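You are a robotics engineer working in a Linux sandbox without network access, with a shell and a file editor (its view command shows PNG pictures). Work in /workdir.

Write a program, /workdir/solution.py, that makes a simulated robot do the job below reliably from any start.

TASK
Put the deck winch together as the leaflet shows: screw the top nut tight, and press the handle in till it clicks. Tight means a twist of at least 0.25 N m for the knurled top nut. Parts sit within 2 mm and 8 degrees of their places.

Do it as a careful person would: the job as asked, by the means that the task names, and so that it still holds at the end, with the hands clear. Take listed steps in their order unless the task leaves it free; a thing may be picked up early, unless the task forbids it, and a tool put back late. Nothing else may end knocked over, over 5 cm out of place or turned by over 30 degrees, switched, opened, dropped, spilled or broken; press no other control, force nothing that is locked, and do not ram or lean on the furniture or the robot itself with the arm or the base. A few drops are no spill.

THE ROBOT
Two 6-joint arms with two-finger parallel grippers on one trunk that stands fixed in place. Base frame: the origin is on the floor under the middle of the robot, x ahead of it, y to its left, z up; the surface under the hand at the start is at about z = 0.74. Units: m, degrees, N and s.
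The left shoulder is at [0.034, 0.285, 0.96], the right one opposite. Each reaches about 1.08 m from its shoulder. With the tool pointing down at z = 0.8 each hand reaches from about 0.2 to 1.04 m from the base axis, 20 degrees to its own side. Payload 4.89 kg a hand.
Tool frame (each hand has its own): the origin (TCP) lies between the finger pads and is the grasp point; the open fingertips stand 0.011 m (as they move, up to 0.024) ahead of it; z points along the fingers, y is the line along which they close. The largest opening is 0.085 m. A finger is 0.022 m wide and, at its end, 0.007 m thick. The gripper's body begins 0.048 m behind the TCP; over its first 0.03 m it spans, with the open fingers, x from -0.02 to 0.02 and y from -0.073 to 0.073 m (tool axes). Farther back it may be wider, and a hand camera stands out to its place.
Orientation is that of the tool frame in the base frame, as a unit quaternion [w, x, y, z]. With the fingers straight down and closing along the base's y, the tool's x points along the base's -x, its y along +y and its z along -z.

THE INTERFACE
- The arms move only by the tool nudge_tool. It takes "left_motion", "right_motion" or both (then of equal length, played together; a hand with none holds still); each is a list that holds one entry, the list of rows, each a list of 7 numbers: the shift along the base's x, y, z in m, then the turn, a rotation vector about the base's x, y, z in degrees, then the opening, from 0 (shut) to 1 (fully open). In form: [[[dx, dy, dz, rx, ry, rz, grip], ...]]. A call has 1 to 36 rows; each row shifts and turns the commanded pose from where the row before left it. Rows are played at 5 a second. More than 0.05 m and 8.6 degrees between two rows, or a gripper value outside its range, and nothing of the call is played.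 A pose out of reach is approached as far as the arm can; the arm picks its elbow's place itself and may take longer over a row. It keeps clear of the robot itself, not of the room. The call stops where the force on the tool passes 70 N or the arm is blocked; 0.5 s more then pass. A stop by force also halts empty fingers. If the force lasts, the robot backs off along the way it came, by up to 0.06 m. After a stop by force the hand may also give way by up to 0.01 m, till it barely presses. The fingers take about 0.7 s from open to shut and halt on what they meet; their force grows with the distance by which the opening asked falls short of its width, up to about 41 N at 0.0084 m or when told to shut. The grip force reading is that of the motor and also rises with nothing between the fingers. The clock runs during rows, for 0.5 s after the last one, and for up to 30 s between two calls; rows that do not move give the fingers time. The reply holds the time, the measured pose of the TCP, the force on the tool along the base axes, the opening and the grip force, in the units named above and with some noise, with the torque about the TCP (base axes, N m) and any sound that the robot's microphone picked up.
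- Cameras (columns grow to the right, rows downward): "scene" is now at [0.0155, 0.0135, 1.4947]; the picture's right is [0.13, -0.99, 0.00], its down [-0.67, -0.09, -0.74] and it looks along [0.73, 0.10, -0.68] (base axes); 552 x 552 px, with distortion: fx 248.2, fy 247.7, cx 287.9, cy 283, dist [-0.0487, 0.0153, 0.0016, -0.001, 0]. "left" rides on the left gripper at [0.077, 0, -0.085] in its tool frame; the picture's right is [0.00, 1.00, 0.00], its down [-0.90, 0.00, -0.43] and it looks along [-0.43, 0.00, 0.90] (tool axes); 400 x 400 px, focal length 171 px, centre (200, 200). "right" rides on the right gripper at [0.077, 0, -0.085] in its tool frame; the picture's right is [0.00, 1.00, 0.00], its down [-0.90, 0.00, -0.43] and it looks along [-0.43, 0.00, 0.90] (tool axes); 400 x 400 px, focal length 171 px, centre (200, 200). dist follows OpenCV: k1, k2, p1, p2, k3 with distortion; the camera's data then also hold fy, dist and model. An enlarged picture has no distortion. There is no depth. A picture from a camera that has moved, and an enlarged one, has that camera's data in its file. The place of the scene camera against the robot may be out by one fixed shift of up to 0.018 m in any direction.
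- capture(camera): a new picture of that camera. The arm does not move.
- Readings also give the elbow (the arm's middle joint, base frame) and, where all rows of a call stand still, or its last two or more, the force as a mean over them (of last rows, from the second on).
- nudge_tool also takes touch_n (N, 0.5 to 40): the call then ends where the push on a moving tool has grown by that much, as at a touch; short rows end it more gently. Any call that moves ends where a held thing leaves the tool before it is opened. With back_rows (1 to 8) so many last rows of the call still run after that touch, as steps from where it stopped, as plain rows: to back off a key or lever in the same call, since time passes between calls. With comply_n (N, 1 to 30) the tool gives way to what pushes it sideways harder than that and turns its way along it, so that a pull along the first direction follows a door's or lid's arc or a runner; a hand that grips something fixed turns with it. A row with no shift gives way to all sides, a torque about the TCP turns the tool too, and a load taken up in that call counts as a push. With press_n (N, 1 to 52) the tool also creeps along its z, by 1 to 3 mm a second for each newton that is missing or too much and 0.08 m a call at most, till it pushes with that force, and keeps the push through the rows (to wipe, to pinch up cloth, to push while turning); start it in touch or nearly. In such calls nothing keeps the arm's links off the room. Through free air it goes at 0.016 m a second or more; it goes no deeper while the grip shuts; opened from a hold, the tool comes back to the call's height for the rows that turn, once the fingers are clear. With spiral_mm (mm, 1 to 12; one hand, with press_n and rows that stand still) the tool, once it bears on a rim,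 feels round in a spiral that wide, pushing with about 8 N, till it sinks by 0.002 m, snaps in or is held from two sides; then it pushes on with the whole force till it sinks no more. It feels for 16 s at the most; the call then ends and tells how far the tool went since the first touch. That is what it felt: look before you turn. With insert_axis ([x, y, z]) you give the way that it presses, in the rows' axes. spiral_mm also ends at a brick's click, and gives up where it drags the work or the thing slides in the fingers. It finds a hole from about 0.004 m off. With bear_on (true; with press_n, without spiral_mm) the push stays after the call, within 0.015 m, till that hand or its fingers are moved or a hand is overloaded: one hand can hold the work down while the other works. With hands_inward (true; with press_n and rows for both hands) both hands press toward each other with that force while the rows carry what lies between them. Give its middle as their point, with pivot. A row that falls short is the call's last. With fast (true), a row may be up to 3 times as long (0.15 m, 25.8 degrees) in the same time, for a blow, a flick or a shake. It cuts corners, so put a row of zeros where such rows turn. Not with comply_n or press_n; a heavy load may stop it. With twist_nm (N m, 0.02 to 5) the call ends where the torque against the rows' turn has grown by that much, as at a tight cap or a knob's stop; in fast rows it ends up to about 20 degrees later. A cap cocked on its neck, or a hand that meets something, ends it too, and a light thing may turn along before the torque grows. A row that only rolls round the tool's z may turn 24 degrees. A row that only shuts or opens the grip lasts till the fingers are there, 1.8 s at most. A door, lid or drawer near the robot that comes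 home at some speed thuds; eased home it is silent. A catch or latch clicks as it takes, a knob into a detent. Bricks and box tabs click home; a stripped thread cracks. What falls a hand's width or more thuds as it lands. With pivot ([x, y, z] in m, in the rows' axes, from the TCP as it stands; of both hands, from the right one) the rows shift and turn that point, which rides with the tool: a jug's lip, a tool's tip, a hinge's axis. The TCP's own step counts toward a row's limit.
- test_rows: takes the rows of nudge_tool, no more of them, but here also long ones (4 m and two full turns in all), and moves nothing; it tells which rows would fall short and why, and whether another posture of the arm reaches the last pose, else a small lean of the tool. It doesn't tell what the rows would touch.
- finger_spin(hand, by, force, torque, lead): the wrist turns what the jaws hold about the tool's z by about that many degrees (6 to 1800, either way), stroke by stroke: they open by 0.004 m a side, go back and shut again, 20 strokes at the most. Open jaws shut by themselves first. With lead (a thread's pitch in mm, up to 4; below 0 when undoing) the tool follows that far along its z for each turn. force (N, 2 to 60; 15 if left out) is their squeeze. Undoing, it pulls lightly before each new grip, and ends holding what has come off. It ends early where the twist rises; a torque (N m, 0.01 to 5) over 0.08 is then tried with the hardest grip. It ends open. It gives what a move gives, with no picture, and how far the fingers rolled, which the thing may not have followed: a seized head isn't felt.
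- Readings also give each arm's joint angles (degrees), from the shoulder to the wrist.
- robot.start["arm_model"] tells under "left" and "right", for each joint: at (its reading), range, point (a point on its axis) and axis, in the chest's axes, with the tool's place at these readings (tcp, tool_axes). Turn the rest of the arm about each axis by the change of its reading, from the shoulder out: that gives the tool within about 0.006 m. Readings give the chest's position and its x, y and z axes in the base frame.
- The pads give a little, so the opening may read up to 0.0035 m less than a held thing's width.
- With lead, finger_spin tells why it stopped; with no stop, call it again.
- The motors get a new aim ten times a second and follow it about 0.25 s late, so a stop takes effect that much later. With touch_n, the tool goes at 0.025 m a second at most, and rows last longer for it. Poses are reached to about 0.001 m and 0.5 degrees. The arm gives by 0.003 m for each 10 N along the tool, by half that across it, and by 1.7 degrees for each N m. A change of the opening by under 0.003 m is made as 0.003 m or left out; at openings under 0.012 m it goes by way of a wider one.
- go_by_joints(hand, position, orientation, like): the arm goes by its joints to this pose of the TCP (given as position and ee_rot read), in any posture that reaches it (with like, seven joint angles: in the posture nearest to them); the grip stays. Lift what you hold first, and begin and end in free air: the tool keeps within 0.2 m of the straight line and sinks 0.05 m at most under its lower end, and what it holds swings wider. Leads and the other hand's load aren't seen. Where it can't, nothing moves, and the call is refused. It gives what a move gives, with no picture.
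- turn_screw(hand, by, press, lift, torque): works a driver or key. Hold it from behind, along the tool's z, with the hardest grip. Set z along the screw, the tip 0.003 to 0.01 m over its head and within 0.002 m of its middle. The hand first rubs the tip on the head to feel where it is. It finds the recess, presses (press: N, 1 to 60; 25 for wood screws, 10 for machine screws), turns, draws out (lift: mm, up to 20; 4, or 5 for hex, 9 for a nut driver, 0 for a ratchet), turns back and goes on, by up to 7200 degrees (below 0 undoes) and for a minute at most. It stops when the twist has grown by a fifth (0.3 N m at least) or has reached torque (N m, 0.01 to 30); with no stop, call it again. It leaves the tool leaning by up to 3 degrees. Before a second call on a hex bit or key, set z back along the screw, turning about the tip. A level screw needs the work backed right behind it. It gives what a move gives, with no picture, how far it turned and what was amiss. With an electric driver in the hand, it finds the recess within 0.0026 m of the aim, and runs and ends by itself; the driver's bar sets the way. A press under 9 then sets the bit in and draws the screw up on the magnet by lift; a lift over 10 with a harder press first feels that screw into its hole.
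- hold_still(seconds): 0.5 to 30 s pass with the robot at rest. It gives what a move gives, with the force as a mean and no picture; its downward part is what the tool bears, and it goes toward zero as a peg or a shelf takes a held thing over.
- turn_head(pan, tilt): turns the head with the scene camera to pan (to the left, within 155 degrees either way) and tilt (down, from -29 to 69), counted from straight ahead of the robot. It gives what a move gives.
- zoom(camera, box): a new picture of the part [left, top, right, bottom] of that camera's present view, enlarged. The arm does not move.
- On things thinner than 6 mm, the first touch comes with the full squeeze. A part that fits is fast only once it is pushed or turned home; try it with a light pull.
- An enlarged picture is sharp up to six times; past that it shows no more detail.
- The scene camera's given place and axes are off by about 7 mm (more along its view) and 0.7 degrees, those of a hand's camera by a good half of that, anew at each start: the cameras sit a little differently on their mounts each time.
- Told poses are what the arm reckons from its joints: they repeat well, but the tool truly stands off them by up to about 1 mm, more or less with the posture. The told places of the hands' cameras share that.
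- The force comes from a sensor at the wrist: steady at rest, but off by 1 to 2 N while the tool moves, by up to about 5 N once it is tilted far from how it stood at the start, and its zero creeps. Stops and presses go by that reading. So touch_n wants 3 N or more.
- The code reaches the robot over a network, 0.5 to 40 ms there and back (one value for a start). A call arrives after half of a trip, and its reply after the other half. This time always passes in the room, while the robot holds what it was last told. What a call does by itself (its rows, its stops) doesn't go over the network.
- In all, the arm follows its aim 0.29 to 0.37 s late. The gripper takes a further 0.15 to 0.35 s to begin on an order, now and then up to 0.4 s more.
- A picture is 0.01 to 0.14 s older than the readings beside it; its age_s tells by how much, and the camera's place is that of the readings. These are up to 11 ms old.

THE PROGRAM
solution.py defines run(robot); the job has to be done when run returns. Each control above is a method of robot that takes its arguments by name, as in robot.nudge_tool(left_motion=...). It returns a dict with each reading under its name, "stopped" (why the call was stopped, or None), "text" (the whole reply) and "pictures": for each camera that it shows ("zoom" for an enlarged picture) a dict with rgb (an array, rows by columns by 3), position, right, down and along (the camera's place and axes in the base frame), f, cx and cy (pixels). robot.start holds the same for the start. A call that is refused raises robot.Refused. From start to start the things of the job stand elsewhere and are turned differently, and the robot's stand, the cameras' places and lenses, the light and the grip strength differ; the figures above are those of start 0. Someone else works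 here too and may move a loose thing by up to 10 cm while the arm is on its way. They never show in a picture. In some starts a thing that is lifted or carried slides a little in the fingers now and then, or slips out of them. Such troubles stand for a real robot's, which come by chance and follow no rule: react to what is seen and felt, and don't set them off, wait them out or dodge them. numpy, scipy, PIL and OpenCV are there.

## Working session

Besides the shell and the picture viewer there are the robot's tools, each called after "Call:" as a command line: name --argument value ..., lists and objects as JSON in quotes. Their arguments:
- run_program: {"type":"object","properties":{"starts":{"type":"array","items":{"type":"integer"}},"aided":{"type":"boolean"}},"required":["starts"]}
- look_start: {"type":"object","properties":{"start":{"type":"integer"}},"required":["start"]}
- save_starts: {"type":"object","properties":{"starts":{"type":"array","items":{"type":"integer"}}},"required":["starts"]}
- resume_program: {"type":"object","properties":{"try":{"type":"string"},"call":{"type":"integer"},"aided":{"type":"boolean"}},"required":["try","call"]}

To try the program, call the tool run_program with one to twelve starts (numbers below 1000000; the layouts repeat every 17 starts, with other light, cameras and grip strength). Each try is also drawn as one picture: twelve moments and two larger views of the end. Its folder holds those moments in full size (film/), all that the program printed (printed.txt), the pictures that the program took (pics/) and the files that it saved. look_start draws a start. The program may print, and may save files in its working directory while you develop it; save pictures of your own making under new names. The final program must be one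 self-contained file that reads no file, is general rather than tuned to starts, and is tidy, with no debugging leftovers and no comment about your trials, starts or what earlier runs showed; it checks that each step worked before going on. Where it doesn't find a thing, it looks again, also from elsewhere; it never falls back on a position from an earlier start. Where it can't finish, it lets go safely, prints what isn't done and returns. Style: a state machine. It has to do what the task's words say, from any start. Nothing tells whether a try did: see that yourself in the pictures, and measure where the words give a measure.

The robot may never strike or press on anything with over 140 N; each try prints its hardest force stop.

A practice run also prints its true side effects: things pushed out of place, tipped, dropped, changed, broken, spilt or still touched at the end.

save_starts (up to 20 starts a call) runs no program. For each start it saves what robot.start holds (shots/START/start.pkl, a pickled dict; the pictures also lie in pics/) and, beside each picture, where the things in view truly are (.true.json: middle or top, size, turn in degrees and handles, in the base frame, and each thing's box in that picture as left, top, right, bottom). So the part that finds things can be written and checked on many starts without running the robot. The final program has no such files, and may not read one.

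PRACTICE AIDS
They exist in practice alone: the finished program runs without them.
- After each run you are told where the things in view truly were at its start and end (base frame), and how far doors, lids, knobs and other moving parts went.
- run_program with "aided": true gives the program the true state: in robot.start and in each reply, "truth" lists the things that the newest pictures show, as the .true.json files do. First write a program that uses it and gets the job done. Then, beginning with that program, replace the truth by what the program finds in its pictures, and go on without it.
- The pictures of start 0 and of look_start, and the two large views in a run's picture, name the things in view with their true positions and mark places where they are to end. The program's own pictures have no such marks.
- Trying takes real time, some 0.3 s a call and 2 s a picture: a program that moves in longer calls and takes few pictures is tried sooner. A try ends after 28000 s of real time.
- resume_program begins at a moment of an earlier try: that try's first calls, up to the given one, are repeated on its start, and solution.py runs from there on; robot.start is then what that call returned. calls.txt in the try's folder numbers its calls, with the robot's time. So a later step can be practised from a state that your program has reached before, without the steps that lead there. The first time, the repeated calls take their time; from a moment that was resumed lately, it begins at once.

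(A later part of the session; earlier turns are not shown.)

View /workdir/runs/034_start146/film.png

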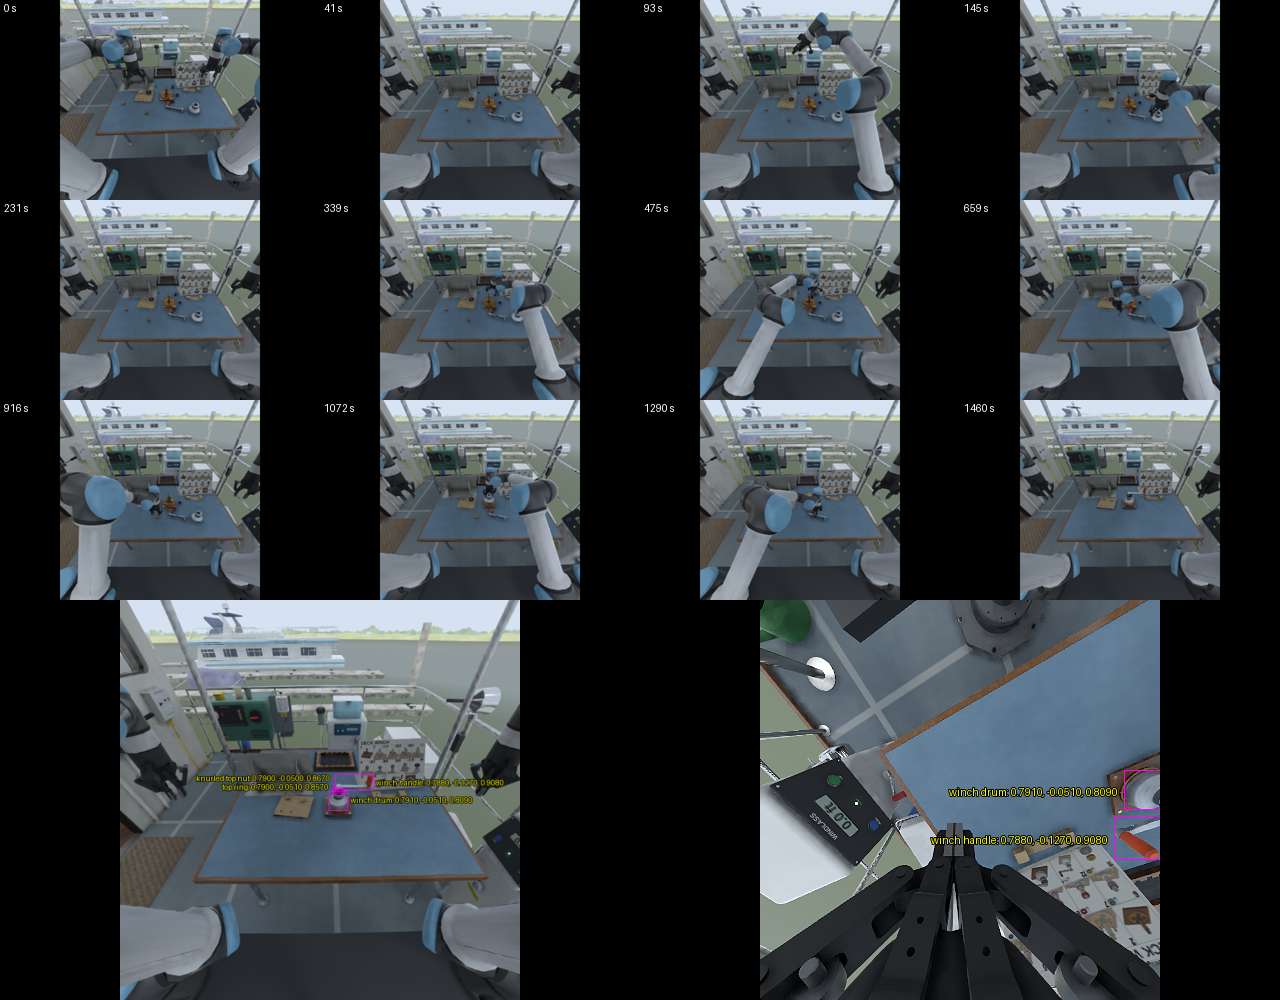

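Call:
run_program --starts '[148,149,150,151,152,153,154]'

```text
start 148: the program ran to its end; ended at 1170 s after 427 calls; force stops 0; side effects: none; picture: runs/035_start148/film.png
truly, at the start (base frame, m): gear axle middle [0.528, 0.162, 0.754], turned -73.0 degrees; winch gear middle [0.511, 0.09, 0.747], turned 6.0 degrees; winch pawl middle [0.678, -0.137, 0.75], turned -60.0 degrees; roller bearing middle [0.574, -0.163, 0.751], turned 108.0 degrees; gear axle middle [0.525, -0.096, 0.754], turned 34.0 degrees; winch gear middle [0.501, 0.207, 0.747], turned -40.0 degrees; winch pawl middle [0.5, 0.04, 0.75], turned 136.0 degrees; roller bearing middle [0.497, -0.007, 0.751], turned -81.0 degrees; thrust washer middle [0.708, 0.267, 0.763], turned -90.0 degrees; bearing spacer middle [0.841, -0.017, 0.746], turned 70.0 degrees; winch drum middle [0.536, -0.385, 0.784], turned 38.0 degrees; top ring middle [0.705, 0.175, 0.765], turned -90.0 degrees; knurled top nut middle [0.776, -0.013, 0.746], turned -105.0 degrees; winch handle middle [0.699, -0.411, 0.755], turned -106.0 degrees; handle rest middle [0.714, -0.295, 0.754], turned -103.0 degrees; leaflet middle [0.894, -0.307, 0.873], turned -87.0 degrees
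truly, at the end (base frame, m): winch gear middle [0.64, 0.031, 0.781], turned 51.0 degrees; winch pawl middle [0.673, -0.004, 0.774], turned -89.0 degrees; roller bearing middle [0.64, 0.0, 0.84], turned 118.0 degrees; gear axle middle [0.64, -0.032, 0.778], turned 92.0 degrees; winch gear middle [0.64, -0.032, 0.781], turned -8.0 degrees; winch pawl middle [0.607, 0.005, 0.774], turned 90.0 degrees; roller bearing middle [0.64, 0.0, 0.806], turned -80.0 degrees; thrust washer middle [0.64, 0.0, 0.792], turned -127.0 degrees; winch drum middle [0.64, 0.0, 0.809], turned 74.0 degrees; top ring middle [0.64, 0.0, 0.857], turned -105.0 degrees; knurled top nut middle [0.64, 0.0, 0.867], turned -47.0 degrees; winch handle middle [0.64, -0.077, 0.908], turned -90.0 degrees
truly, parts that move: anchor down button slides from 0 (shut) to 3 (open) mm: -0 at the start, -0 to -0 on the way, -0 at the end
The gear axle is in place.
The gear axle is in place.
Setback: the gear slipped out of the hand.
The gear is in place.
The gear is in place.
The pawl is in place.
The pawl is in place.
The thrust washer is in place.
The roller bearing is in place.
The bearing spacer is in place.
The roller bearing is in place.
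The drum is in place.
The top ring is in place.
The top nut is in place.
The handle is in place.
The winch is together, its nut is tight and its handle has clicked in.

start 149: the program ran to its end; ended at 1196 s after 423 calls; force stops 0; side effects: none; picture: runs/035_start149/film.png
truly, at the start (base frame, m): gear axle middle [0.447, 0.09, 0.754], turned -62.0 degrees; winch gear middle [0.454, 0.034, 0.747], turned -76.0 degrees; roller bearing middle [0.663, -0.4, 0.751], turned 4.0 degrees; gear axle middle [0.725, 0.29, 0.754], turned 125.0 degrees; winch gear middle [0.755, 0.363, 0.747], turned 86.0 degrees; winch pawl middle [0.813, -0.135, 0.75], turned -87.0 degrees; roller bearing middle [0.764, -0.198, 0.751], turned 89.0 degrees; thrust washer middle [0.758, 0.217, 0.763], turned -90.0 degrees; bearing spacer middle [0.898, -0.017, 0.746], turned -110.0 degrees; winch drum middle [0.56, -0.207, 0.784], turned -88.0 degrees; top ring middle [0.755, 0.125, 0.765], turned -90.0 degrees; knurled top nut middle [0.617, 0.342, 0.746], turned -96.0 degrees; winch handle middle [0.61, -0.028, 0.755], turned 97.0 degrees; winch parts board middle [0.71, 0.165, 0.753], turned -90.0 degrees; handle rest middle [0.775, -0.36, 0.754], turned -90.0 degrees; leaflet middle [0.891, 0.31, 0.873], turned 90.0 degrees
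truly, at the end (base frame, m): gear axle middle [0.69, -0.018, 0.778], turned -110.0 degrees; winch gear middle [0.69, -0.018, 0.781], turned -128.0 degrees; gear axle middle [0.69, -0.082, 0.778], turned -155.0 degrees; winch gear middle [0.69, -0.082, 0.781], turned 141.0 degrees; winch pawl middle [0.657, -0.046, 0.774], turned 89.0 degrees; roller bearing middle [0.69, -0.05, 0.84], turned 94.0 degrees; thrust washer middle [0.69, -0.05, 0.792], turned -132.0 degrees; winch drum middle [0.691, -0.05, 0.809], turned -80.0 degrees; top ring middle [0.69, -0.05, 0.857], turned -106.0 degrees; knurled top nut middle [0.69, -0.05, 0.867], turned -95.0 degrees; winch handle middle [0.69, -0.127, 0.908], turned -90.0 degrees
truly, parts that move: anchor down button slides from 0 (shut) to 3 (open) mm: -0 at the start, -0 to -0 on the way, -0 at the end
The gear axle is in place.
The gear axle is in place.
The gear is in place.
The gear is in place.
The pawl is in place.
The pawl is in place.
The thrust washer is in place.
The roller bearing is in place.
The bearing spacer is in place.
The roller bearing is in place.
The drum is in place.
The top ring is in place.
The top nut is in place.
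The handle is in place.
The winch is together, its nut is tight and its handle has clicked in.

start 150: the program ran to its end; ended at 1238 s after 454 calls; force stops 0; side effects: none; picture: runs/035_start150/film.png
truly, at the start (base frame, m): gear axle middle [0.782, 0.248, 0.754], turned -166.0 degrees; winch gear middle [0.681, 0.315, 0.747], turned 140.0 degrees; winch pawl middle [0.621, 0.134, 0.75], turned -131.0 degrees; roller bearing middle [0.551, -0.274, 0.751], turned -85.0 degrees; gear axle middle [0.598, -0.158, 0.754], turned -147.0 degrees; winch gear middle [0.545, 0.133, 0.747], turned 127.0 degrees; winch pawl middle [0.612, 0.038, 0.75], turned 34.0 degrees; roller bearing middle [0.572, -0.095, 0.751], turned 84.0 degrees; thrust washer middle [0.808, 0.167, 0.763], turned -90.0 degrees; bearing spacer middle [0.672, -0.292, 0.746], turned 110.0 degrees; winch drum middle [0.692, -0.422, 0.784], turned 80.0 degrees; top ring middle [0.805, 0.075, 0.765], turned -90.0 degrees; knurled top nut middle [0.717, 0.165, 0.758], turned 137.0 degrees; winch handle middle [0.82, -0.399, 0.797], turned -95.0 degrees; winch parts board middle [0.76, 0.115, 0.753], turned -90.0 degrees
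truly, at the end (base frame, m): winch gear middle [0.74, -0.132, 0.781], turned -158.0 degrees; roller bearing middle [0.74, -0.1, 0.84], turned -75.0 degrees; gear axle middle [0.74, -0.068, 0.778], turned -177.0 degrees; winch gear middle [0.74, -0.068, 0.781], turned 81.0 degrees; winch pawl middle [0.773, -0.104, 0.774], turned -90.0 degrees; roller bearing middle [0.74, -0.1, 0.806], turned 87.0 degrees; thrust washer middle [0.74, -0.1, 0.792], turned -123.0 degrees; bearing spacer middle [0.74, -0.1, 0.823], turned 118.0 degrees; winch drum middle [0.74, -0.1, 0.809], turned 104.0 degrees; top ring middle [0.74, -0.1, 0.857], turned -100.0 degrees; knurled top nut middle [0.74, -0.1, 0.867], turned 147.0 degrees; winch handle middle [0.74, -0.177, 0.908], turned -90.0 degrees
truly, parts that move: anchor down button slides from 0 (shut) to 3 (open) mm: -0 at the start, -0 to -0 on the way, -0 at the end
The gear axle is in place.
The gear axle is in place.
The gear is in place.
The gear is in place.
The pawl is in place.
Setback: the pawl slipped out of the hand.
The pawl is in place.
The thrust washer is in place.
The roller bearing is in place.
The bearing spacer is in place.
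The roller bearing is in place.
The drum is in place.
The top ring is in place.
Setback: the fingers did not close on the top nut.
Setback: the top nut slipped out of the hand.
The top nut is in place.
The handle is in place.
The winch is together, its nut is tight and its handle has clicked in.

start 151: the program ran to its end; ended at 1480 s after 503 calls; force stops 0; side effects: none; picture: runs/035_start151/film.png
truly, at the start (base frame, m): gear axle middle [0.488, 0.117, 0.754], turned -67.0 degrees; winch gear middle [0.494, 0.163, 0.747], turned 56.0 degrees; winch pawl middle [0.695, -0.263, 0.75], turned -77.0 degrees; roller bearing middle [0.432, -0.076, 0.751], turned -57.0 degrees; gear axle middle [0.567, -0.213, 0.754], turned 44.0 degrees; winch gear middle [0.727, 0.335, 0.747], turned 85.0 degrees; winch pawl middle [0.774, -0.039, 0.75], turned 50.0 degrees; roller bearing middle [0.611, -0.355, 0.751], turned -24.0 degrees; thrust washer middle [0.722, 0.153, 0.763], turned -91.0 degrees; bearing spacer middle [0.8, -0.097, 0.746], turned 79.0 degrees; winch drum middle [0.54, -0.519, 0.784], turned -175.0 degrees; top ring middle [0.718, 0.061, 0.765], turned -91.0 degrees; knurled top nut middle [0.869, -0.141, 0.746], turned 137.0 degrees; winch handle middle [0.578, -0.105, 0.755], turned 98.0 degrees; winch parts board middle [0.673, 0.102, 0.753], turned -91.0 degrees; leaflet middle [0.891, 0.21, 0.873], turned 90.0 degrees
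truly, at the end (base frame, m): gear axle middle [0.69, -0.118, 0.778], turned -115.0 degrees; winch gear middle [0.69, -0.182, 0.781], turned 75.0 degrees; winch pawl middle [0.723, -0.154, 0.774], turned -90.0 degrees; roller bearing middle [0.69, -0.15, 0.806], turned -52.0 degrees; gear axle middle [0.69, -0.182, 0.778], turned 31.0 degrees; winch gear middle [0.69, -0.118, 0.781], turned 68.0 degrees; thrust washer middle [0.69, -0.15, 0.792], turned -124.0 degrees; winch drum middle [0.69, -0.15, 0.809], turned -139.0 degrees; top ring middle [0.69, -0.151, 0.857], turned -102.0 degrees; knurled top nut middle [0.69, -0.15, 0.867], turned -177.0 degrees; winch handle middle [0.69, -0.227, 0.908], turned -90.0 degrees
The gear axle is in place.
The gear axle is in place.
Setback: the gear slipped out of the hand.
The gear is in place.
The gear is in place.
The pawl is in place.
The pawl is in place.
The thrust washer is in place.
The roller bearing is in place.
The bearing spacer is in place.
Setback: the roller bearing slipped out of the hand.
The roller bearing is in place.
The drum is in place.
The top ring is in place.
The top nut is in place.
Setback: the handle slipped out of the hand.
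The handle is in place.
The winch is together, its nut is tight and its handle has clicked in.

start 152: the program ran to its end; ended at 1299 s after 456 calls; force stops 0; side effects: none; picture: runs/035_start152/film.png
truly, at the start (base frame, m): winch gear middle [0.551, 0.249, 0.747], turned 151.0 degrees; winch pawl middle [0.537, -0.084, 0.75], turned -72.0 degrees; roller bearing middle [0.563, -0.155, 0.751], turned 153.0 degrees; winch gear middle [0.51, -0.025, 0.747], turned -170.0 degrees; winch pawl middle [0.655, -0.336, 0.75], turned 130.0 degrees; roller bearing middle [0.835, -0.098, 0.751], turned 97.0 degrees; thrust washer middle [0.758, 0.117, 0.763], turned -90.0 degrees; bearing spacer middle [0.624, -0.469, 0.746], turned 66.0 degrees; winch drum middle [0.528, -0.272, 0.784], turned 30.0 degrees; top ring middle [0.755, 0.025, 0.765], turned -90.0 degrees; knurled top nut middle [0.614, -0.006, 0.754], turned 79.0 degrees; winch handle middle [0.783, -0.376, 0.792], turned -76.0 degrees; handle rest middle [0.775, -0.46, 0.754], turned -90.0 degrees; leaflet middle [0.931, -0.377, 0.873], turned -90.0 degrees
truly, at the end (base frame, m): winch gear middle [0.689, -0.183, 0.781], turned 172.0 degrees; roller bearing middle [0.69, -0.15, 0.84], turned 158.0 degrees; winch gear middle [0.69, -0.118, 0.781], turned 141.0 degrees; roller bearing middle [0.69, -0.15, 0.806], turned 164.0 degrees; thrust washer middle [0.69, -0.15, 0.792], turned -124.0 degrees; bearing spacer middle [0.69, -0.15, 0.823], turned 93.0 degrees; winch drum middle [0.69, -0.15, 0.809], turned 41.0 degrees; top ring middle [0.69, -0.15, 0.857], turned -96.0 degrees; knurled top nut middle [0.69, -0.15, 0.867], turned 118.0 degrees; winch handle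 middle [0.69, -0.227, 0.908], turned -90.0 degrees
The gear axle is in place.
The gear axle is in place.
The gear is in place.
The gear is in place.
The pawl is in place.
The pawl is in place.
The thrust washer is in place.
Setback: the fingers did not close on the roller bearing.
Setback: the roller bearing is not where it was seen.
The roller bearing is in place.
The bearing spacer is in place.
The roller bearing is in place.
The drum is in place.
The top ring is in place.
The top nut is in place.
Setback: the left arm was stopped on its way: the arm fell short.
The handle is in place.
The winch is together, its nut is tight and its handle has clicked in.

start 153: the program ran to its end; ended at 1270 s after 442 calls; force stops 0; side effects: none; picture: runs/035_start153/film.png
truly, at the start (base frame, m): gear axle middle [0.672, 0.081, 0.754], turned 74.0 degrees; winch gear middle [0.614, 0.266, 0.747], turned -126.0 degrees; winch pawl middle [0.665, 0.044, 0.75], turned 99.0 degrees; roller bearing middle [0.726, -0.145, 0.751], turned 110.0 degrees; gear axle middle [0.685, -0.032, 0.754], turned -62.0 degrees; winch gear middle [0.803, 0.405, 0.747], turned -32.0 degrees; winch pawl middle [0.79, -0.22, 0.75], turned -3.0 degrees; roller bearing middle [0.999, 0.055, 0.751], turned 39.0 degrees; thrust washer middle [0.858, 0.267, 0.763], turned -90.0 degrees; bearing spacer middle [0.76, -0.261, 0.746], turned -3.0 degrees; winch drum middle [0.581, -0.243, 0.784], turned 33.0 degrees; top ring middle [0.855, 0.175, 0.765], turned -90.0 degrees; knurled top nut middle [0.796, 0.086, 0.755], turned -40.0 degrees; winch handle middle [0.89, -0.088, 0.757], turned 83.0 degrees; handle rest middle [0.875, -0.31, 0.754], turned -90.0 degrees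; winch parts board middle [0.81, 0.215, 0.753], turned -90.0 degrees
truly, at the end (base frame, m): winch gear middle [0.79, 0.031, 0.781], turned 175.0 degrees; winch pawl middle [0.757, 0.004, 0.774], turned 90.0 degrees; roller bearing middle [0.79, 0.0, 0.806], turned 127.0 degrees; gear axle middle [0.79, 0.032, 0.778], turned -110.0 degrees; winch gear middle [0.79, -0.033, 0.781], turned 21.0 degrees; winch pawl middle [0.823, -0.004, 0.774], turned -89.0 degrees; roller bearing middle [0.79, 0.0, 0.84], turned 44.0 degrees; thrust washer middle [0.79, 0.0, 0.792], turned -128.0 degrees; bearing spacer middle [0.79, 0.0, 0.823], turned 15.0 degrees; winch drum middle [0.79, -0.001, 0.809], turned 58.0 degrees; top ring middle [0.79, 0.0, 0.857], turned -92.0 degrees; knurled top nut middle [0.79, 0.0, 0.867], turned 53.0 degrees; winch handle middle [0.788, -0.077, 0.908], turned -92.0 degrees; anchor down button middle [0.53, -0.746, 0.778], slid to -0.0 (shut 0.0, open 0.003)
truly, parts that move: anchor down button slides from 0 (shut) to 3 (open) mm: -0 at the start, -0 to -0 on the way, -0 at the end
The gear axle is in place.
The gear axle is in place.
The gear is in place.
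The gear is in place.
The pawl is in place.
The pawl is in place.
The thrust washer is in place.
The roller bearing is in place.
Setback: the fingers did not close on the bearing spacer.
The bearing spacer is in place.
The roller bearing is in place.
The drum is in place.
The top ring is in place.
The top nut is in place.
The handle is in place.
The winch is together, its nut is tight and its handle has clicked in.

start 154: the program ran to its end; ended at 764 s after 275 calls; force stops 0; side effects: none; picture: runs/035_start154/film.png
truly, at the start (base frame, m): gear axle middle [0.635, -0.162, 0.754], turned -153.0 degrees; winch gear middle [0.519, -0.011, 0.747], turned -9.0 degrees; roller bearing middle [0.663, -0.272, 0.751], turned -155.0 degrees; winch gear middle [0.751, 0.309, 0.747], turned -70.0 degrees; winch pawl middle [0.858, -0.016, 0.75], turned -156.0 degrees; roller bearing middle [0.599, -0.115, 0.751], turned 89.0 degrees; thrust washer middle [0.858, 0.167, 0.763], turned -90.0 degrees; bearing spacer middle [1.008, -0.019, 0.746], turned 92.0 degrees; winch drum middle [0.625, -0.383, 0.784], turned 121.0 degrees; top ring middle [0.855, 0.075, 0.765], turned -90.0 degrees; knurled top nut middle [0.687, 0.104, 0.746], turned -138.0 degrees; winch handle middle [0.855, -0.428, 0.797], turned -85.0 degrees; handle rest middle [0.855, -0.426, 0.754], turned -85.0 degrees; winch parts board middle [0.81, 0.115, 0.753], turned -90.0 degrees
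truly, at the end (base frame, m): gear axle middle [0.79, -0.132, 0.778], turned -96.0 degrees; winch gear middle [0.791, -0.068, 0.781], turned -39.0 degrees; roller bearing middle [0.663, -0.272, 0.751], turned -155.0 degrees; winch gear middle [0.791, -0.132, 0.781], turned 21.0 degrees; winch pawl middle [0.757, -0.096, 0.774], turned 90.0 degrees; roller bearing middle [0.79, -0.1, 0.806], turned 92.0 degrees; thrust washer middle [0.79, -0.1, 0.792], turned -130.0 degrees; bearing spacer middle [0.616, -0.097, 0.746], turned 75.0 degrees; winch drum middle [0.625, -0.383, 0.784], turned 121.0 degrees; top ring middle [0.855, 0.075, 0.765], turned -90.0 degrees; knurled top nut middle [0.687, 0.104, 0.746], turned -138.0 degrees; winch handle middle [0.855, -0.428, 0.797], turned -85.0 degrees
truly, parts that move: anchor down button slides from 0 (shut) to 3 (open) mm: -0 at the start, -0 to -0 on the way, -0 at the end
The gear axle is in place.
The gear axle is in place.
The gear is in place.
The gear is in place.
The pawl is in place.
The pawl is in place.
The thrust washer is in place.
The roller bearing is in place.
Setback: the bearing spacer has slid too far in the fingers.
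Setback: there is no way to put the bearing spacer down.
Setback: there is no way to put the bearing spacer down.
Setback: there is no way to put the bearing spacer down.
Setback: there is no way to put the bearing spacer down.
Setback: there is no way to put the bearing spacer down.
Setback: there is no way to put the bearing spacer down.
Setback: there is no way to put the bearing spacer down.
Setback: there is no way to put the bearing spacer down.
Setback: there is no way to put the bearing spacer down.
Setback: there is no way to put the bearing spacer down.
Setback: there is no way to put the bearing spacer down.
Setback: there is no way to put the bearing spacer down.
Setback: there is no way to put the bearing spacer down.
Setback: there is no way to put the bearing spacer down.
Setback: there is no way to put the bearing spacer down.
Not done: bearing spacer, roller bearing, drum, top ring, top nut, handle
```

```bash
cd /workdir; tail -25 runs/035_start154/calls.txt; ls runs/035_start154/pics | tail -12; cat src/g_plan.py
```

```text
251 681.5 s zoom
252 689.8 s nudge_tool
253 690.6 s nudge_tool
254 690.6 s zoom
255 698.5 s nudge_tool
256 706.6 s nudge_tool
257 708.1 s nudge_tool
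258 708.1 s zoom
259 710.3 s nudge_tool
260 712.9 s nudge_tool
261 712.9 s zoom
262 716.6 s nudge_tool
263 718.5 s nudge_tool
264 720.6 s nudge_tool
265 725.6 s nudge_tool
266 725.6 s zoom
267 729.3 s nudge_tool
268 729.3 s zoom
269 736.3 s nudge_tool
270 736.3 s zoom
271 745.0 s nudge_tool
272 753.3 s nudge_tool
273 755.2 s nudge_tool
274 757.3 s nudge_tool
275 764.5 s nudge_tool
296_zoom.json
296_zoom.png
300_zoom.json
300_zoom.png
303_zoom.json
303_zoom.png
309_zoom.json
309_zoom.png
311_zoom.json
311_zoom.png
313_zoom.json
313_zoom.png


# ---------------------------------------------------------------- the leaflet's steps, and how to hold each part

@dataclass(eq=False)
class Grasp:
    """A pose of the tool in a part's frame, the part's width between the pads, and how poor a hold that is.

    A part that may swivel as the pads close on it can end up narrower by its give.
    A makeshift grasp is made for the part just as it lies, and is not tried at the part's likenesses.
    """
    frame: np.ndarray
    width: float
    cost: float = 0.0
    give: float = 0.0
    makeshift: bool = False


NO_LEAN = ((0, 0),)
SLIGHT_LEANS = ((0, 0), (0, 5), (3, 6), (10, 0), (20, 3), (30, 6))
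STEEP_LEANS = ((38, 7), (46, 7), (55, 7))
LEANS = SLIGHT_LEANS + STEEP_LEANS
LOW_LEANS = ((0, 0), (0, 7.5), (20, 7.5), (35, 7))
CENTRED_LEANS = ((0, 0), (20, 0), (35, 0), (46, 0), (55, 0))
RIGHTING_LEANS = ((20, -4), (35, -6))


def pinches(width, low, at=0, azimuths=(0,), leans=LEANS, cost=0.0, lie=np.eye(4), give=0):
    """Grasps across an upright line at so many mm along a part's x, with the pads reaching as low as given.

    Each lean of the tool comes with the mm by which that line passes the middle of the fingertips.
    All this is counted with the part laid as its lie tells.
    """
    grasps = []
    for azimuth, (lean, aside) in itertools.product(azimuths, sorted({*leans, *((-a, -b) for a, b in leans)})):
        height = low + (11 * np.sign(lean) - aside) * np.sin(np.radians(lean))
        tips = shift(np.array([at, 0, height]) * MM) @ sight_line(azimuth, lean)
        frame = inverse(lie) @ tips @ shift([-aside * MM, 0, -fingertip(width * MM)])
        grasps.append(Grasp(frame, width * MM, cost + abs(lean) / 60 + abs(aside) / 30, give * MM))
    return grasps


def on_its_side(roll, middle):
    """The pose of a part rolled about its x, with the section at so many mm of its height brought to the origin."""
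    return turn(roll * X) @ shift(-middle * MM * Z)


def rolled_over(diameter, height, spin=0):
    """Grasps of a round part that lies on its side: across it, and by its two ends."""
    lie, low = on_its_side(90, height / 2) @ turn(spin * Z), max(1.2 - diameter / 2, -10.5)
    return [*pinches(diameter, low, leans=LOW_LEANS + RIGHTING_LEANS, cost=0.3, lie=turn(90 * Z) @ lie),
            *pinches(height, low, leans=LOW_LEANS, cost=0.4, lie=lie),
            *pinches(diameter, -diameter / 5, leans=LOW_LEANS[:2], cost=0.8, lie=turn(90 * Z) @ lie),
            *pinches(height, -1, leans=LOW_LEANS[:2], cost=0.8, lie=lie)]


def makeshifts(part):
    """Rough grasps from all sides, for a part that lies where no proper one can be had."""
    reach, thinnest = min(part.shape.size / 8, 8 * MM), min(part.shape.high - part.shape.low)
    middle = carry(part.frame, BALANCE_POINT) if part.shape is HANDLE else part.middle
    for yaw, lean, sway, aside, depth in itertools.product(range(0, 360, 15), range(-40, 41, 20), (-15, 0, 15),
                                                           (-10, -6, 0, 6, 10), (0, reach)):
        tips = shift(middle) @ sight_line(yaw, lean) @ turn(sway * X) @ shift([aside * MM, 0, depth])
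        points = within(tips, part.points)
        points = points[(abs(points[:, 0]) < 11 * MM) & (points[:, 2] < 0)]
        if not len(points):
            continue
        ends = points[:, 1].min(), points[:, 1].max()
        near, far = (points[abs(points[:, 1] - end) < 0.3 * MM].mean(0) for end in ends)
        width, skew = far[1] - near[1], angle(far - near, Y)
        if skew < 55 and width < 0.07:
            frame = inverse(part.frame) @ tips @ shift([0, near[1] + width / 2, -fingertip(width)])
            cost = skew / 15 + abs(lean) / 60 + abs(aside) / 30 + 1 - depth / reach
            yield Grasp(frame, width, cost, max(width - thinnest, 0), makeshift=True)


def both_ways(*azimuths):
    return azimuths + tuple(-azimuth for azimuth in azimuths)


PAWL_ON_FLANK = turn(PAWL_TAPER * Y) @ on_its_side(90, 10)
PAWL_ON_END = turn(-90 * Y) @ on_its_side(90, 10)
GRASPS = {
    AXLE: [*pinches(10, 12.5),
           *pinches(10, 17, cost=0.3),
           *pinches(10, 6, leans=[(32, -6.3), (44, -5.5)], cost=0.5),
           *rolled_over(10, 28)],
    GEAR: [*pinches(28.2, 2.5, azimuths=[15], leans=SLIGHT_LEANS),
           *pinches(28.2, 7, azimuths=[15], leans=SLIGHT_LEANS, cost=0.6),
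           *pinches(28.2, -3, azimuths=[15], leans=STEEP_LEANS),
           *pinches(28.2, 0.8, azimuths=[15], leans=[(38, 6), (46, 6)], cost=0.3),
           *rolled_over(28.2, 14),
           *rolled_over(28.2, 14, spin=15)],
    PAWL: [*pinches(17.6, 10, at=4.25, azimuths=both_ways(90)),
           *pinches(9, 8, azimuths=(0, 180), cost=0.5),
           *pinches(17.6, 3, at=4.25, azimuths=both_ways(90), leans=[(38, 5), (46, 5), (55, 5)]),
           *pinches(17.6, 15, at=4.25, azimuths=both_ways(90), leans=NO_LEAN, cost=0.6),
           *pinches(9, 15, azimuths=(0, 180), leans=NO_LEAN, cost=1),
           *pinches(17.2, 2.8, at=4.25, azimuths=both_ways(73.5, 106.5), leans=[(32, -7.9)], cost=1),
           *pinches(17, 6, at=4.2, azimuths=both_ways(65, 115), cost=1, give=8),
           *pinches(14, 6, at=3.6, azimuths=both_ways(40, 140), cost=1.2, give=5),
           *pinches(9.6, 6, azimuths=both_ways(16.5, 163.5), cost=1),
           *pinches(9, 1.5, azimuths=(0, 180), leans=[(45, -6.3)], cost=1),
           *pinches(20, -3.8, at=1, azimuths=(0, 180), leans=LOW_LEANS, cost=0.3, lie=PAWL_ON_FLANK),
           *pinches(20, -1, azimuths=(0, 180), leans=LOW_LEANS, cost=0.9, lie=PAWL_ON_FLANK),
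           *pinches(17.2, -4.2, at=4, azimuths=both_ways(90), leans=LOW_LEANS[:3], cost=1.2, lie=PAWL_ON_FLANK),
           *pinches(20, -3.3, azimuths=(0, 180), leans=LOW_LEANS, cost=1, lie=PAWL_ON_END),
           *pinches(9, -3.3, azimuths=both_ways(90), leans=LOW_LEANS, cost=1, lie=PAWL_ON_END)],
    WASHER: [*pinches(42.5, 0),
             *pinches(42.5, 1, cost=0.4),
             *rolled_over(42.5, 5)],
    BEARING: [*pinches(36, 6),
              *pinches(36, 13, cost=0.1),
              *rolled_over(36, 22)],
    SPACER: [*pinches(34, 2.5, leans=SLIGHT_LEANS),
             *pinches(34, 1, leans=STEEP_LEANS),
             *rolled_over(34, 12)],
    DRUM: [*pinches(60, 66, leans=SLIGHT_LEANS),
           *pinches(60, 49, leans=[(62, 7)], give=3),
           *pinches(60, 48, leans=STEEP_LEANS[1:], cost=0.6, give=3),
           *pinches(60, -10, leans=NO_LEAN, cost=0.5, lie=turn(90 * Z) @ on_its_side(90, 61.5), give=6)],
    RING: [*pinches(58, 1.5),
           *rolled_over(58, 8)],
    NUT: [*pinches(39.5, 2.5, leans=SLIGHT_LEANS),
          *pinches(39.5, 0.8, leans=STEEP_LEANS),
          *rolled_over(39.5, 12),
          *pinches(39.5, 1, cost=0.1, lie=turn_about(NUT.middle, 180 * X))],
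    HANDLE: [*pinches(20.5, 19, at=55, azimuths=(0, 180)),
             *pinches(26.4, 60, at=CRANK, azimuths=both_ways(90), leans=CENTRED_LEANS, cost=0.6),
             *[grasp for roll, low, at in itertools.product((90, -90), (-9, -3), (65, 90, 115))
               for grasp in pinches(12, low, at, azimuths=(0, 180), cost=abs(at - 90) / 80 + (low + 9) / 20,
                                    lie=on_its_side(roll, 29))]]}
HUB_GRASPS = pinches(30, 21, azimuths=(0, 180), leans=NO_LEAN)
POOREST_FOR_SEATING = {NUT: 0, PAWL: 0.99, DRUM: 0.75}


@cache
def likenesses(shape):
    """The turns that make no difference to a part."""
    spins = [turn(degrees * Z) for degrees in range(0, 360, shape.period or 15)]
    flips = [] if shape in (DRUM, NUT, HANDLE) else [turn_about(shape.middle, 180 * X) @ spin for spin in spins]
    return spins + flips


@dataclass(eq=False)
class Goal:
    """Where a part is to be put, how far above that it starts to go in or on, and what is left to do from there."""
    body: Body
    entry: float = 0.0
    cost: float = 0.0


@dataclass(eq=False)
class Step:
    """A part's seat on the base and the height at which it starts to go in or on, in mm, and its heading."""
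    shape: Shape
    place: tuple
    mouth: float = 133.5
    yaw: float = 0

    def goal(self, base):
        seat = Body(self.shape, base.frame @ shift(np.array(self.place) * MM) @ turn(self.yaw * Z))
        return Goal(seat, (self.mouth - self.place[2]) * MM)


STEPS = [Step(AXLE, (0, 32, 24), 34), Step(AXLE, (0, -32, 24), 34),
         Step(GEAR, (0, 32, 34), 52), Step(GEAR, (0, -32, 34), 52),
         Step(PAWL, (33, 0, 24), 32, -90), Step(PAWL, (-33, 0, 24), 32, 90),
         Step(WASHER, (0, 0, 50)), Step(BEARING, (0, 0, 55)), Step(SPACER, (0, 0, 77)), Step(BEARING, (0, 0, 89)),
         Step(DRUM, (0, 0, 25)), Step(RING, (0, 0, 113)), Step(NUT, (0, 0, 121.3)), Step(HANDLE, (0, 0, 116), yaw=-90)]
HOVER = 0.025


@dataclass
class Stance:
    """A pose of the tool at a part, how far the jaws can open there, and how awkward it is."""
    tool: np.ndarray = None
    opening: float = 0.0
    cost: float = np.inf

    def __bool__(self):
        return self.tool is not None


@dataclass
class Transfer:
    """A way to take a part and put it somewhere else."""
    arm: Arm = None
    grasp: Grasp = None
    goal: Goal = None
    pick: Stance = None
    put: Stance = None
    cost: float = np.inf

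    def __bool__(self):
        return self.arm is not None


def best_stance(arm, clutter, body, grasp, rise, slacks, bound=np.inf):
    """The least awkward way for a hand to come straight down on a grasp of a body, if one costs less than the bound."""
    best = Stance(cost=bound)
    turns = [np.eye(4)] if grasp.makeshift else likenesses(body.shape)
    tools = [tool for likeness in turns if (tool := body.frame @ likeness @ grasp.frame)[2, 2] < -0.4]
    for cost, tool in sorted(((arm.reluctance(tool), tool) for tool in tools), key=lambda option: option[0]):
        if cost >= best.cost:
            break
        lifted = [shift(height * Z) @ tool for height in np.linspace(0, rise, int(rise / 0.02) + 2)]
        postures = [solve(place, arm.side) for place in lifted]
        if (clutter.hand_height(tool, grasp.width) < 0.4 * MM
                or not all(in_limits(joints) and clutter.arm_gap(joints, arm.side) > 0.012 for joints in postures)):
            continue
        cost += 0.5 * (clutter.distance(carry(lifted[-1], np.linspace(0.3, 1, 12)[:, None] * MOUNT[:3, 3])) < 6 * MM)
        for rank, slack in enumerate(slacks):
            opening, gap = min(grasp.width + slack, WIDEST), np.inf
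            for place, width in [(place, opening) for place in lifted] + [(tool, grasp.width)]:
                gap = min(gap, clutter.hand_gap(place, width))
                total = cost + 0.25 * rank + 0.6 * ramp(gap, 4 * MM, MM)
                if gap < 0.7 * MM or total >= best.cost:
                    break
            else:
                best = Stance(tool, opening, total)
    return best


def pick_stance(arm, clutter, part, grasp, bound=np.inf):
    """The best stance for taking a part, with the jaws as wide as there is room for."""
    return best_stance(arm, clutter, part, grasp, 2 * HOVER, (0.016, 0.010, 0.005), bound)


def put_stance(arm, clutter, goal, grasp, bound=np.inf):
    """The best stance for putting a part at a goal and letting go of it there."""
    return best_stance(arm, clutter, goal.body, grasp, goal.entry + HOVER, (0.007,), bound)


def best_transfer(clutter, part, goals, grasps=None):
    """The best way for either arm to carry a part to one of the goals in one hold."""
    best = Transfer()
    for grasp, arm in itertools.product(sorted(grasps or GRASPS[part.shape], key=lambda grasp: grasp.cost), clutter):
        if pick := pick_stance(arm, clutter[arm], part, grasp, best.cost - grasp.cost - 0.05):
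            for goal in goals:
                too_poor = goal.entry and grasp.cost > POOREST_FOR_SEATING.get(part.shape, np.inf)
                spent = grasp.cost + pick.cost + goal.cost
                if not too_poor and (put := put_stance(arm, clutter[arm], goal, grasp, best.cost - spent - 0.05)):
                    best = Transfer(arm, grasp, goal, pick, put, spent + put.cost)
    return best


def free_spot(bench, part):
    """A place on the bench, within reach of both hands, with room round it for a part."""
    places = np.array(list(itertools.product(np.arange(0.5, 0.72, 0.02), np.arange(-0.24, 0.25, 0.02), [TABLE])))
    room = KDTree(np.concatenate([body.points[::5, :2] for body in bench.bodies(part)])).query(places[:, :2])[0]
    return places[(np.minimum(room, part.shape.size / 2 + 0.07) - 0.1 * length(places - bench.base.middle)).argmax()]


def as_it_lies(part, spot):
    """Goals that leave a part tipped as it is, at a spot and headed in various ways."""
    foot = np.r_[part.middle[:2], part.bottom]
    return [Goal(part.moved(shift(spot) @ turn(yaw * Z) @ shift(-foot))) for yaw in range(0, 360, 30)]


def standing(part, spot):
    """Goals at which a part stands upright at a spot."""
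    return [Goal(Body(part.shape, shift(spot) @ turn(yaw * Z))) for yaw in range(0, max(part.shape.period, 1), 45)]


def on_edge(spot):
    """Goals at which the nut stands on its rim, half way through being turned over."""
    return as_it_lies(Body(NUT, turn(90 * X)), spot)


def in_socket(seat):
    """Goals at which the handle stands in its socket but still points elsewhere."""
    return [Goal(Body(HANDLE, seat.body.frame @ turn(yaw * Z)), seat.entry) for yaw in range(-180, 0, 30)]


def plan(bench, part, seat):
    """The next transfer on a part's way to its seat, with as few halts on that way as may be."""
    clutter = bench.clutter_by_arm(part)
    spot, goals = free_spot(bench, part), [seat]
    upright = in_socket(seat) if part.shape is HANDLE else standing(part, spot)
    for halts in [], upright, on_edge(spot) if part.shape is NUT else [], as_it_lies(part, spot):
        for halt in halts:
            halt.cost = 1 + best_transfer(clutter, halt.body, goals).cost
        goals += [halt for halt in halts if halt.cost < np.inf]
        if transfer := best_transfer(clutter, part, goals):
            return transfer
    return Transfer()


def plan_removal(bench, part):
    """A transfer that takes a part to a free spot, in whatever attitude that may be done."""
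    clutter, spot = bench.clutter_by_arm(part), free_spot(bench, part)
    upright = [] if part.shape is HANDLE else standing(part, spot)
    return best_transfer(clutter, part, upright) or best_transfer(clutter, part, as_it_lies(part, spot + 3 * MM * Z))


def plan_rescue(bench, part):
    """A transfer that takes a part out of a tight place by whatever hold there is."""
    clutter, spot = bench.clutter_by_arm(part), free_spot(bench, part)
    return best_transfer(clutter, part, as_it_lies(part, spot + 3 * MM * Z), makeshifts(part))


def plan_swing(bench, handle, seat):
    """The arm and the poses by which a hand on the handle's hub turns it to point the way of its seat."""
    pointing = heading(handle.frame[:3, 0])
    shortest = wrap(heading(seat.frame[:3, 0]) - pointing)
    swings = [swing for swing in (shortest, shortest - 360 * np.sign(shortest)) if abs(swing) < 200]
    options = []
    for arm, grasp, swing in itertools.product(bench.arms, HUB_GRASPS, swings):
        start = shift(handle.frame[:3, 3]) @ turn(pointing * Z) @ grasp.frame
        arc = [turn_about(seat.frame[:3, 3], degrees * Z) @ start
               for degrees in np.linspace(0, swing, int(abs(swing) / 5) + 2)]
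        options.append((max(strain(solve(tool, arm.side)) for tool in arc), arm, arc))
    cost, arm, arc = min(options, key=lambda option: option[0])
    if cost == np.inf:
        raise Trouble('no hand can turn the handle')
    return arm, arc


def plan_press(bench, handle):
    """The arm and the pose by which shut fingers best bear on the handle's hub."""
    crown, options = carry(handle.frame, [-2 * MM, 0, 39 * MM]), []
    for arm, yaw in itertools.product(bench.arms, range(0, 360, 30)):
        tool = shift(crown + fingertip(0) * Z) @ sight_line(yaw, 0)
        options.append((strain(solve(shift(HOVER * Z) @ tool, arm.side)) + abs(tool[0, 0]) / 5, arm, tool))
    return min(options, key=lambda option: option[0])[1:]


def under_way(part, goal):
    """Whether a round part is already on its shaft or in its hole, so that it only has to go on down."""
    return (goal.entry and part.shape.period < 360 and angle(part.axis, Z) < 20
            and length((part.middle - goal.body.middle)[:2]) < part.shape.size / 12)


def overhangs(body, part):
    """Whether some of a body lies over a part."""
    undersides, tops = body.points[body.skyward < -0.5], part.points[part.skyward > 0.5]
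    distances, nearest = KDTree(tops[:, :2]).query(undersides[:, :2])
    return ((distances < part.shape.spacing / 2) & (undersides[:, 2] > tops[nearest, 2] - 2 * MM)).sum() > 5


def cover(bench, part):
    """A loose thing that lies on a part, if there is one."""
    return next((body for body in bench.loose if body is not part and overhangs(body, part)), None)


def intruder(bench, part, seat):
    """The loose thing, other than a part itself, that lies on the winch nearest to the part's seat, if any does."""
    strays = [body for body in bench.loose if body is not part and length((body.middle - bench.base.middle)[:2]) < 0.07]
    return min(strays, key=lambda body: length(body.middle - seat.body.middle), default=None)


def neighbours(bench, part):
    """The loose things within a hand's reach of a part, the nearest first."""
    tree = KDTree(part.points)
    gaps = {body: tree.query(body.points)[0].min() for body in bench.loose if body is not part}
    return sorted((body for body in gaps if gaps[body] < 0.05), key=gaps.get)


def obstacle(bench, part):
    """The loose thing that keeps the hands from a part, if it is a loose one."""
    clutter = bench.clutter_by_arm(*bench.loose)
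    free = best_transfer(clutter, part, [Goal(part)])
    gaps = {body: Clutter([body], TRUNK).hand_gap(free.pick.tool, free.pick.opening)
            for body in bench.loose if free and body is not part}
    return min((body for body in gaps if gaps[body] < 0.01), key=gaps.get, default=None)


def remedies(bench, part, seat):
    """What may be moved to clear a part's way to its seat, and by which kinds of plan, the likeliest first."""
    yield cover(bench, part) or intruder(bench, part, seat), (plan_removal, plan_rescue)
    yield part, (plan_removal,)
    yield obstacle(bench, part), (plan_removal,)
    yield part, (plan_rescue,)
    for body in neighbours(bench, part):
        yield body, (plan_removal, plan_rescue)
```

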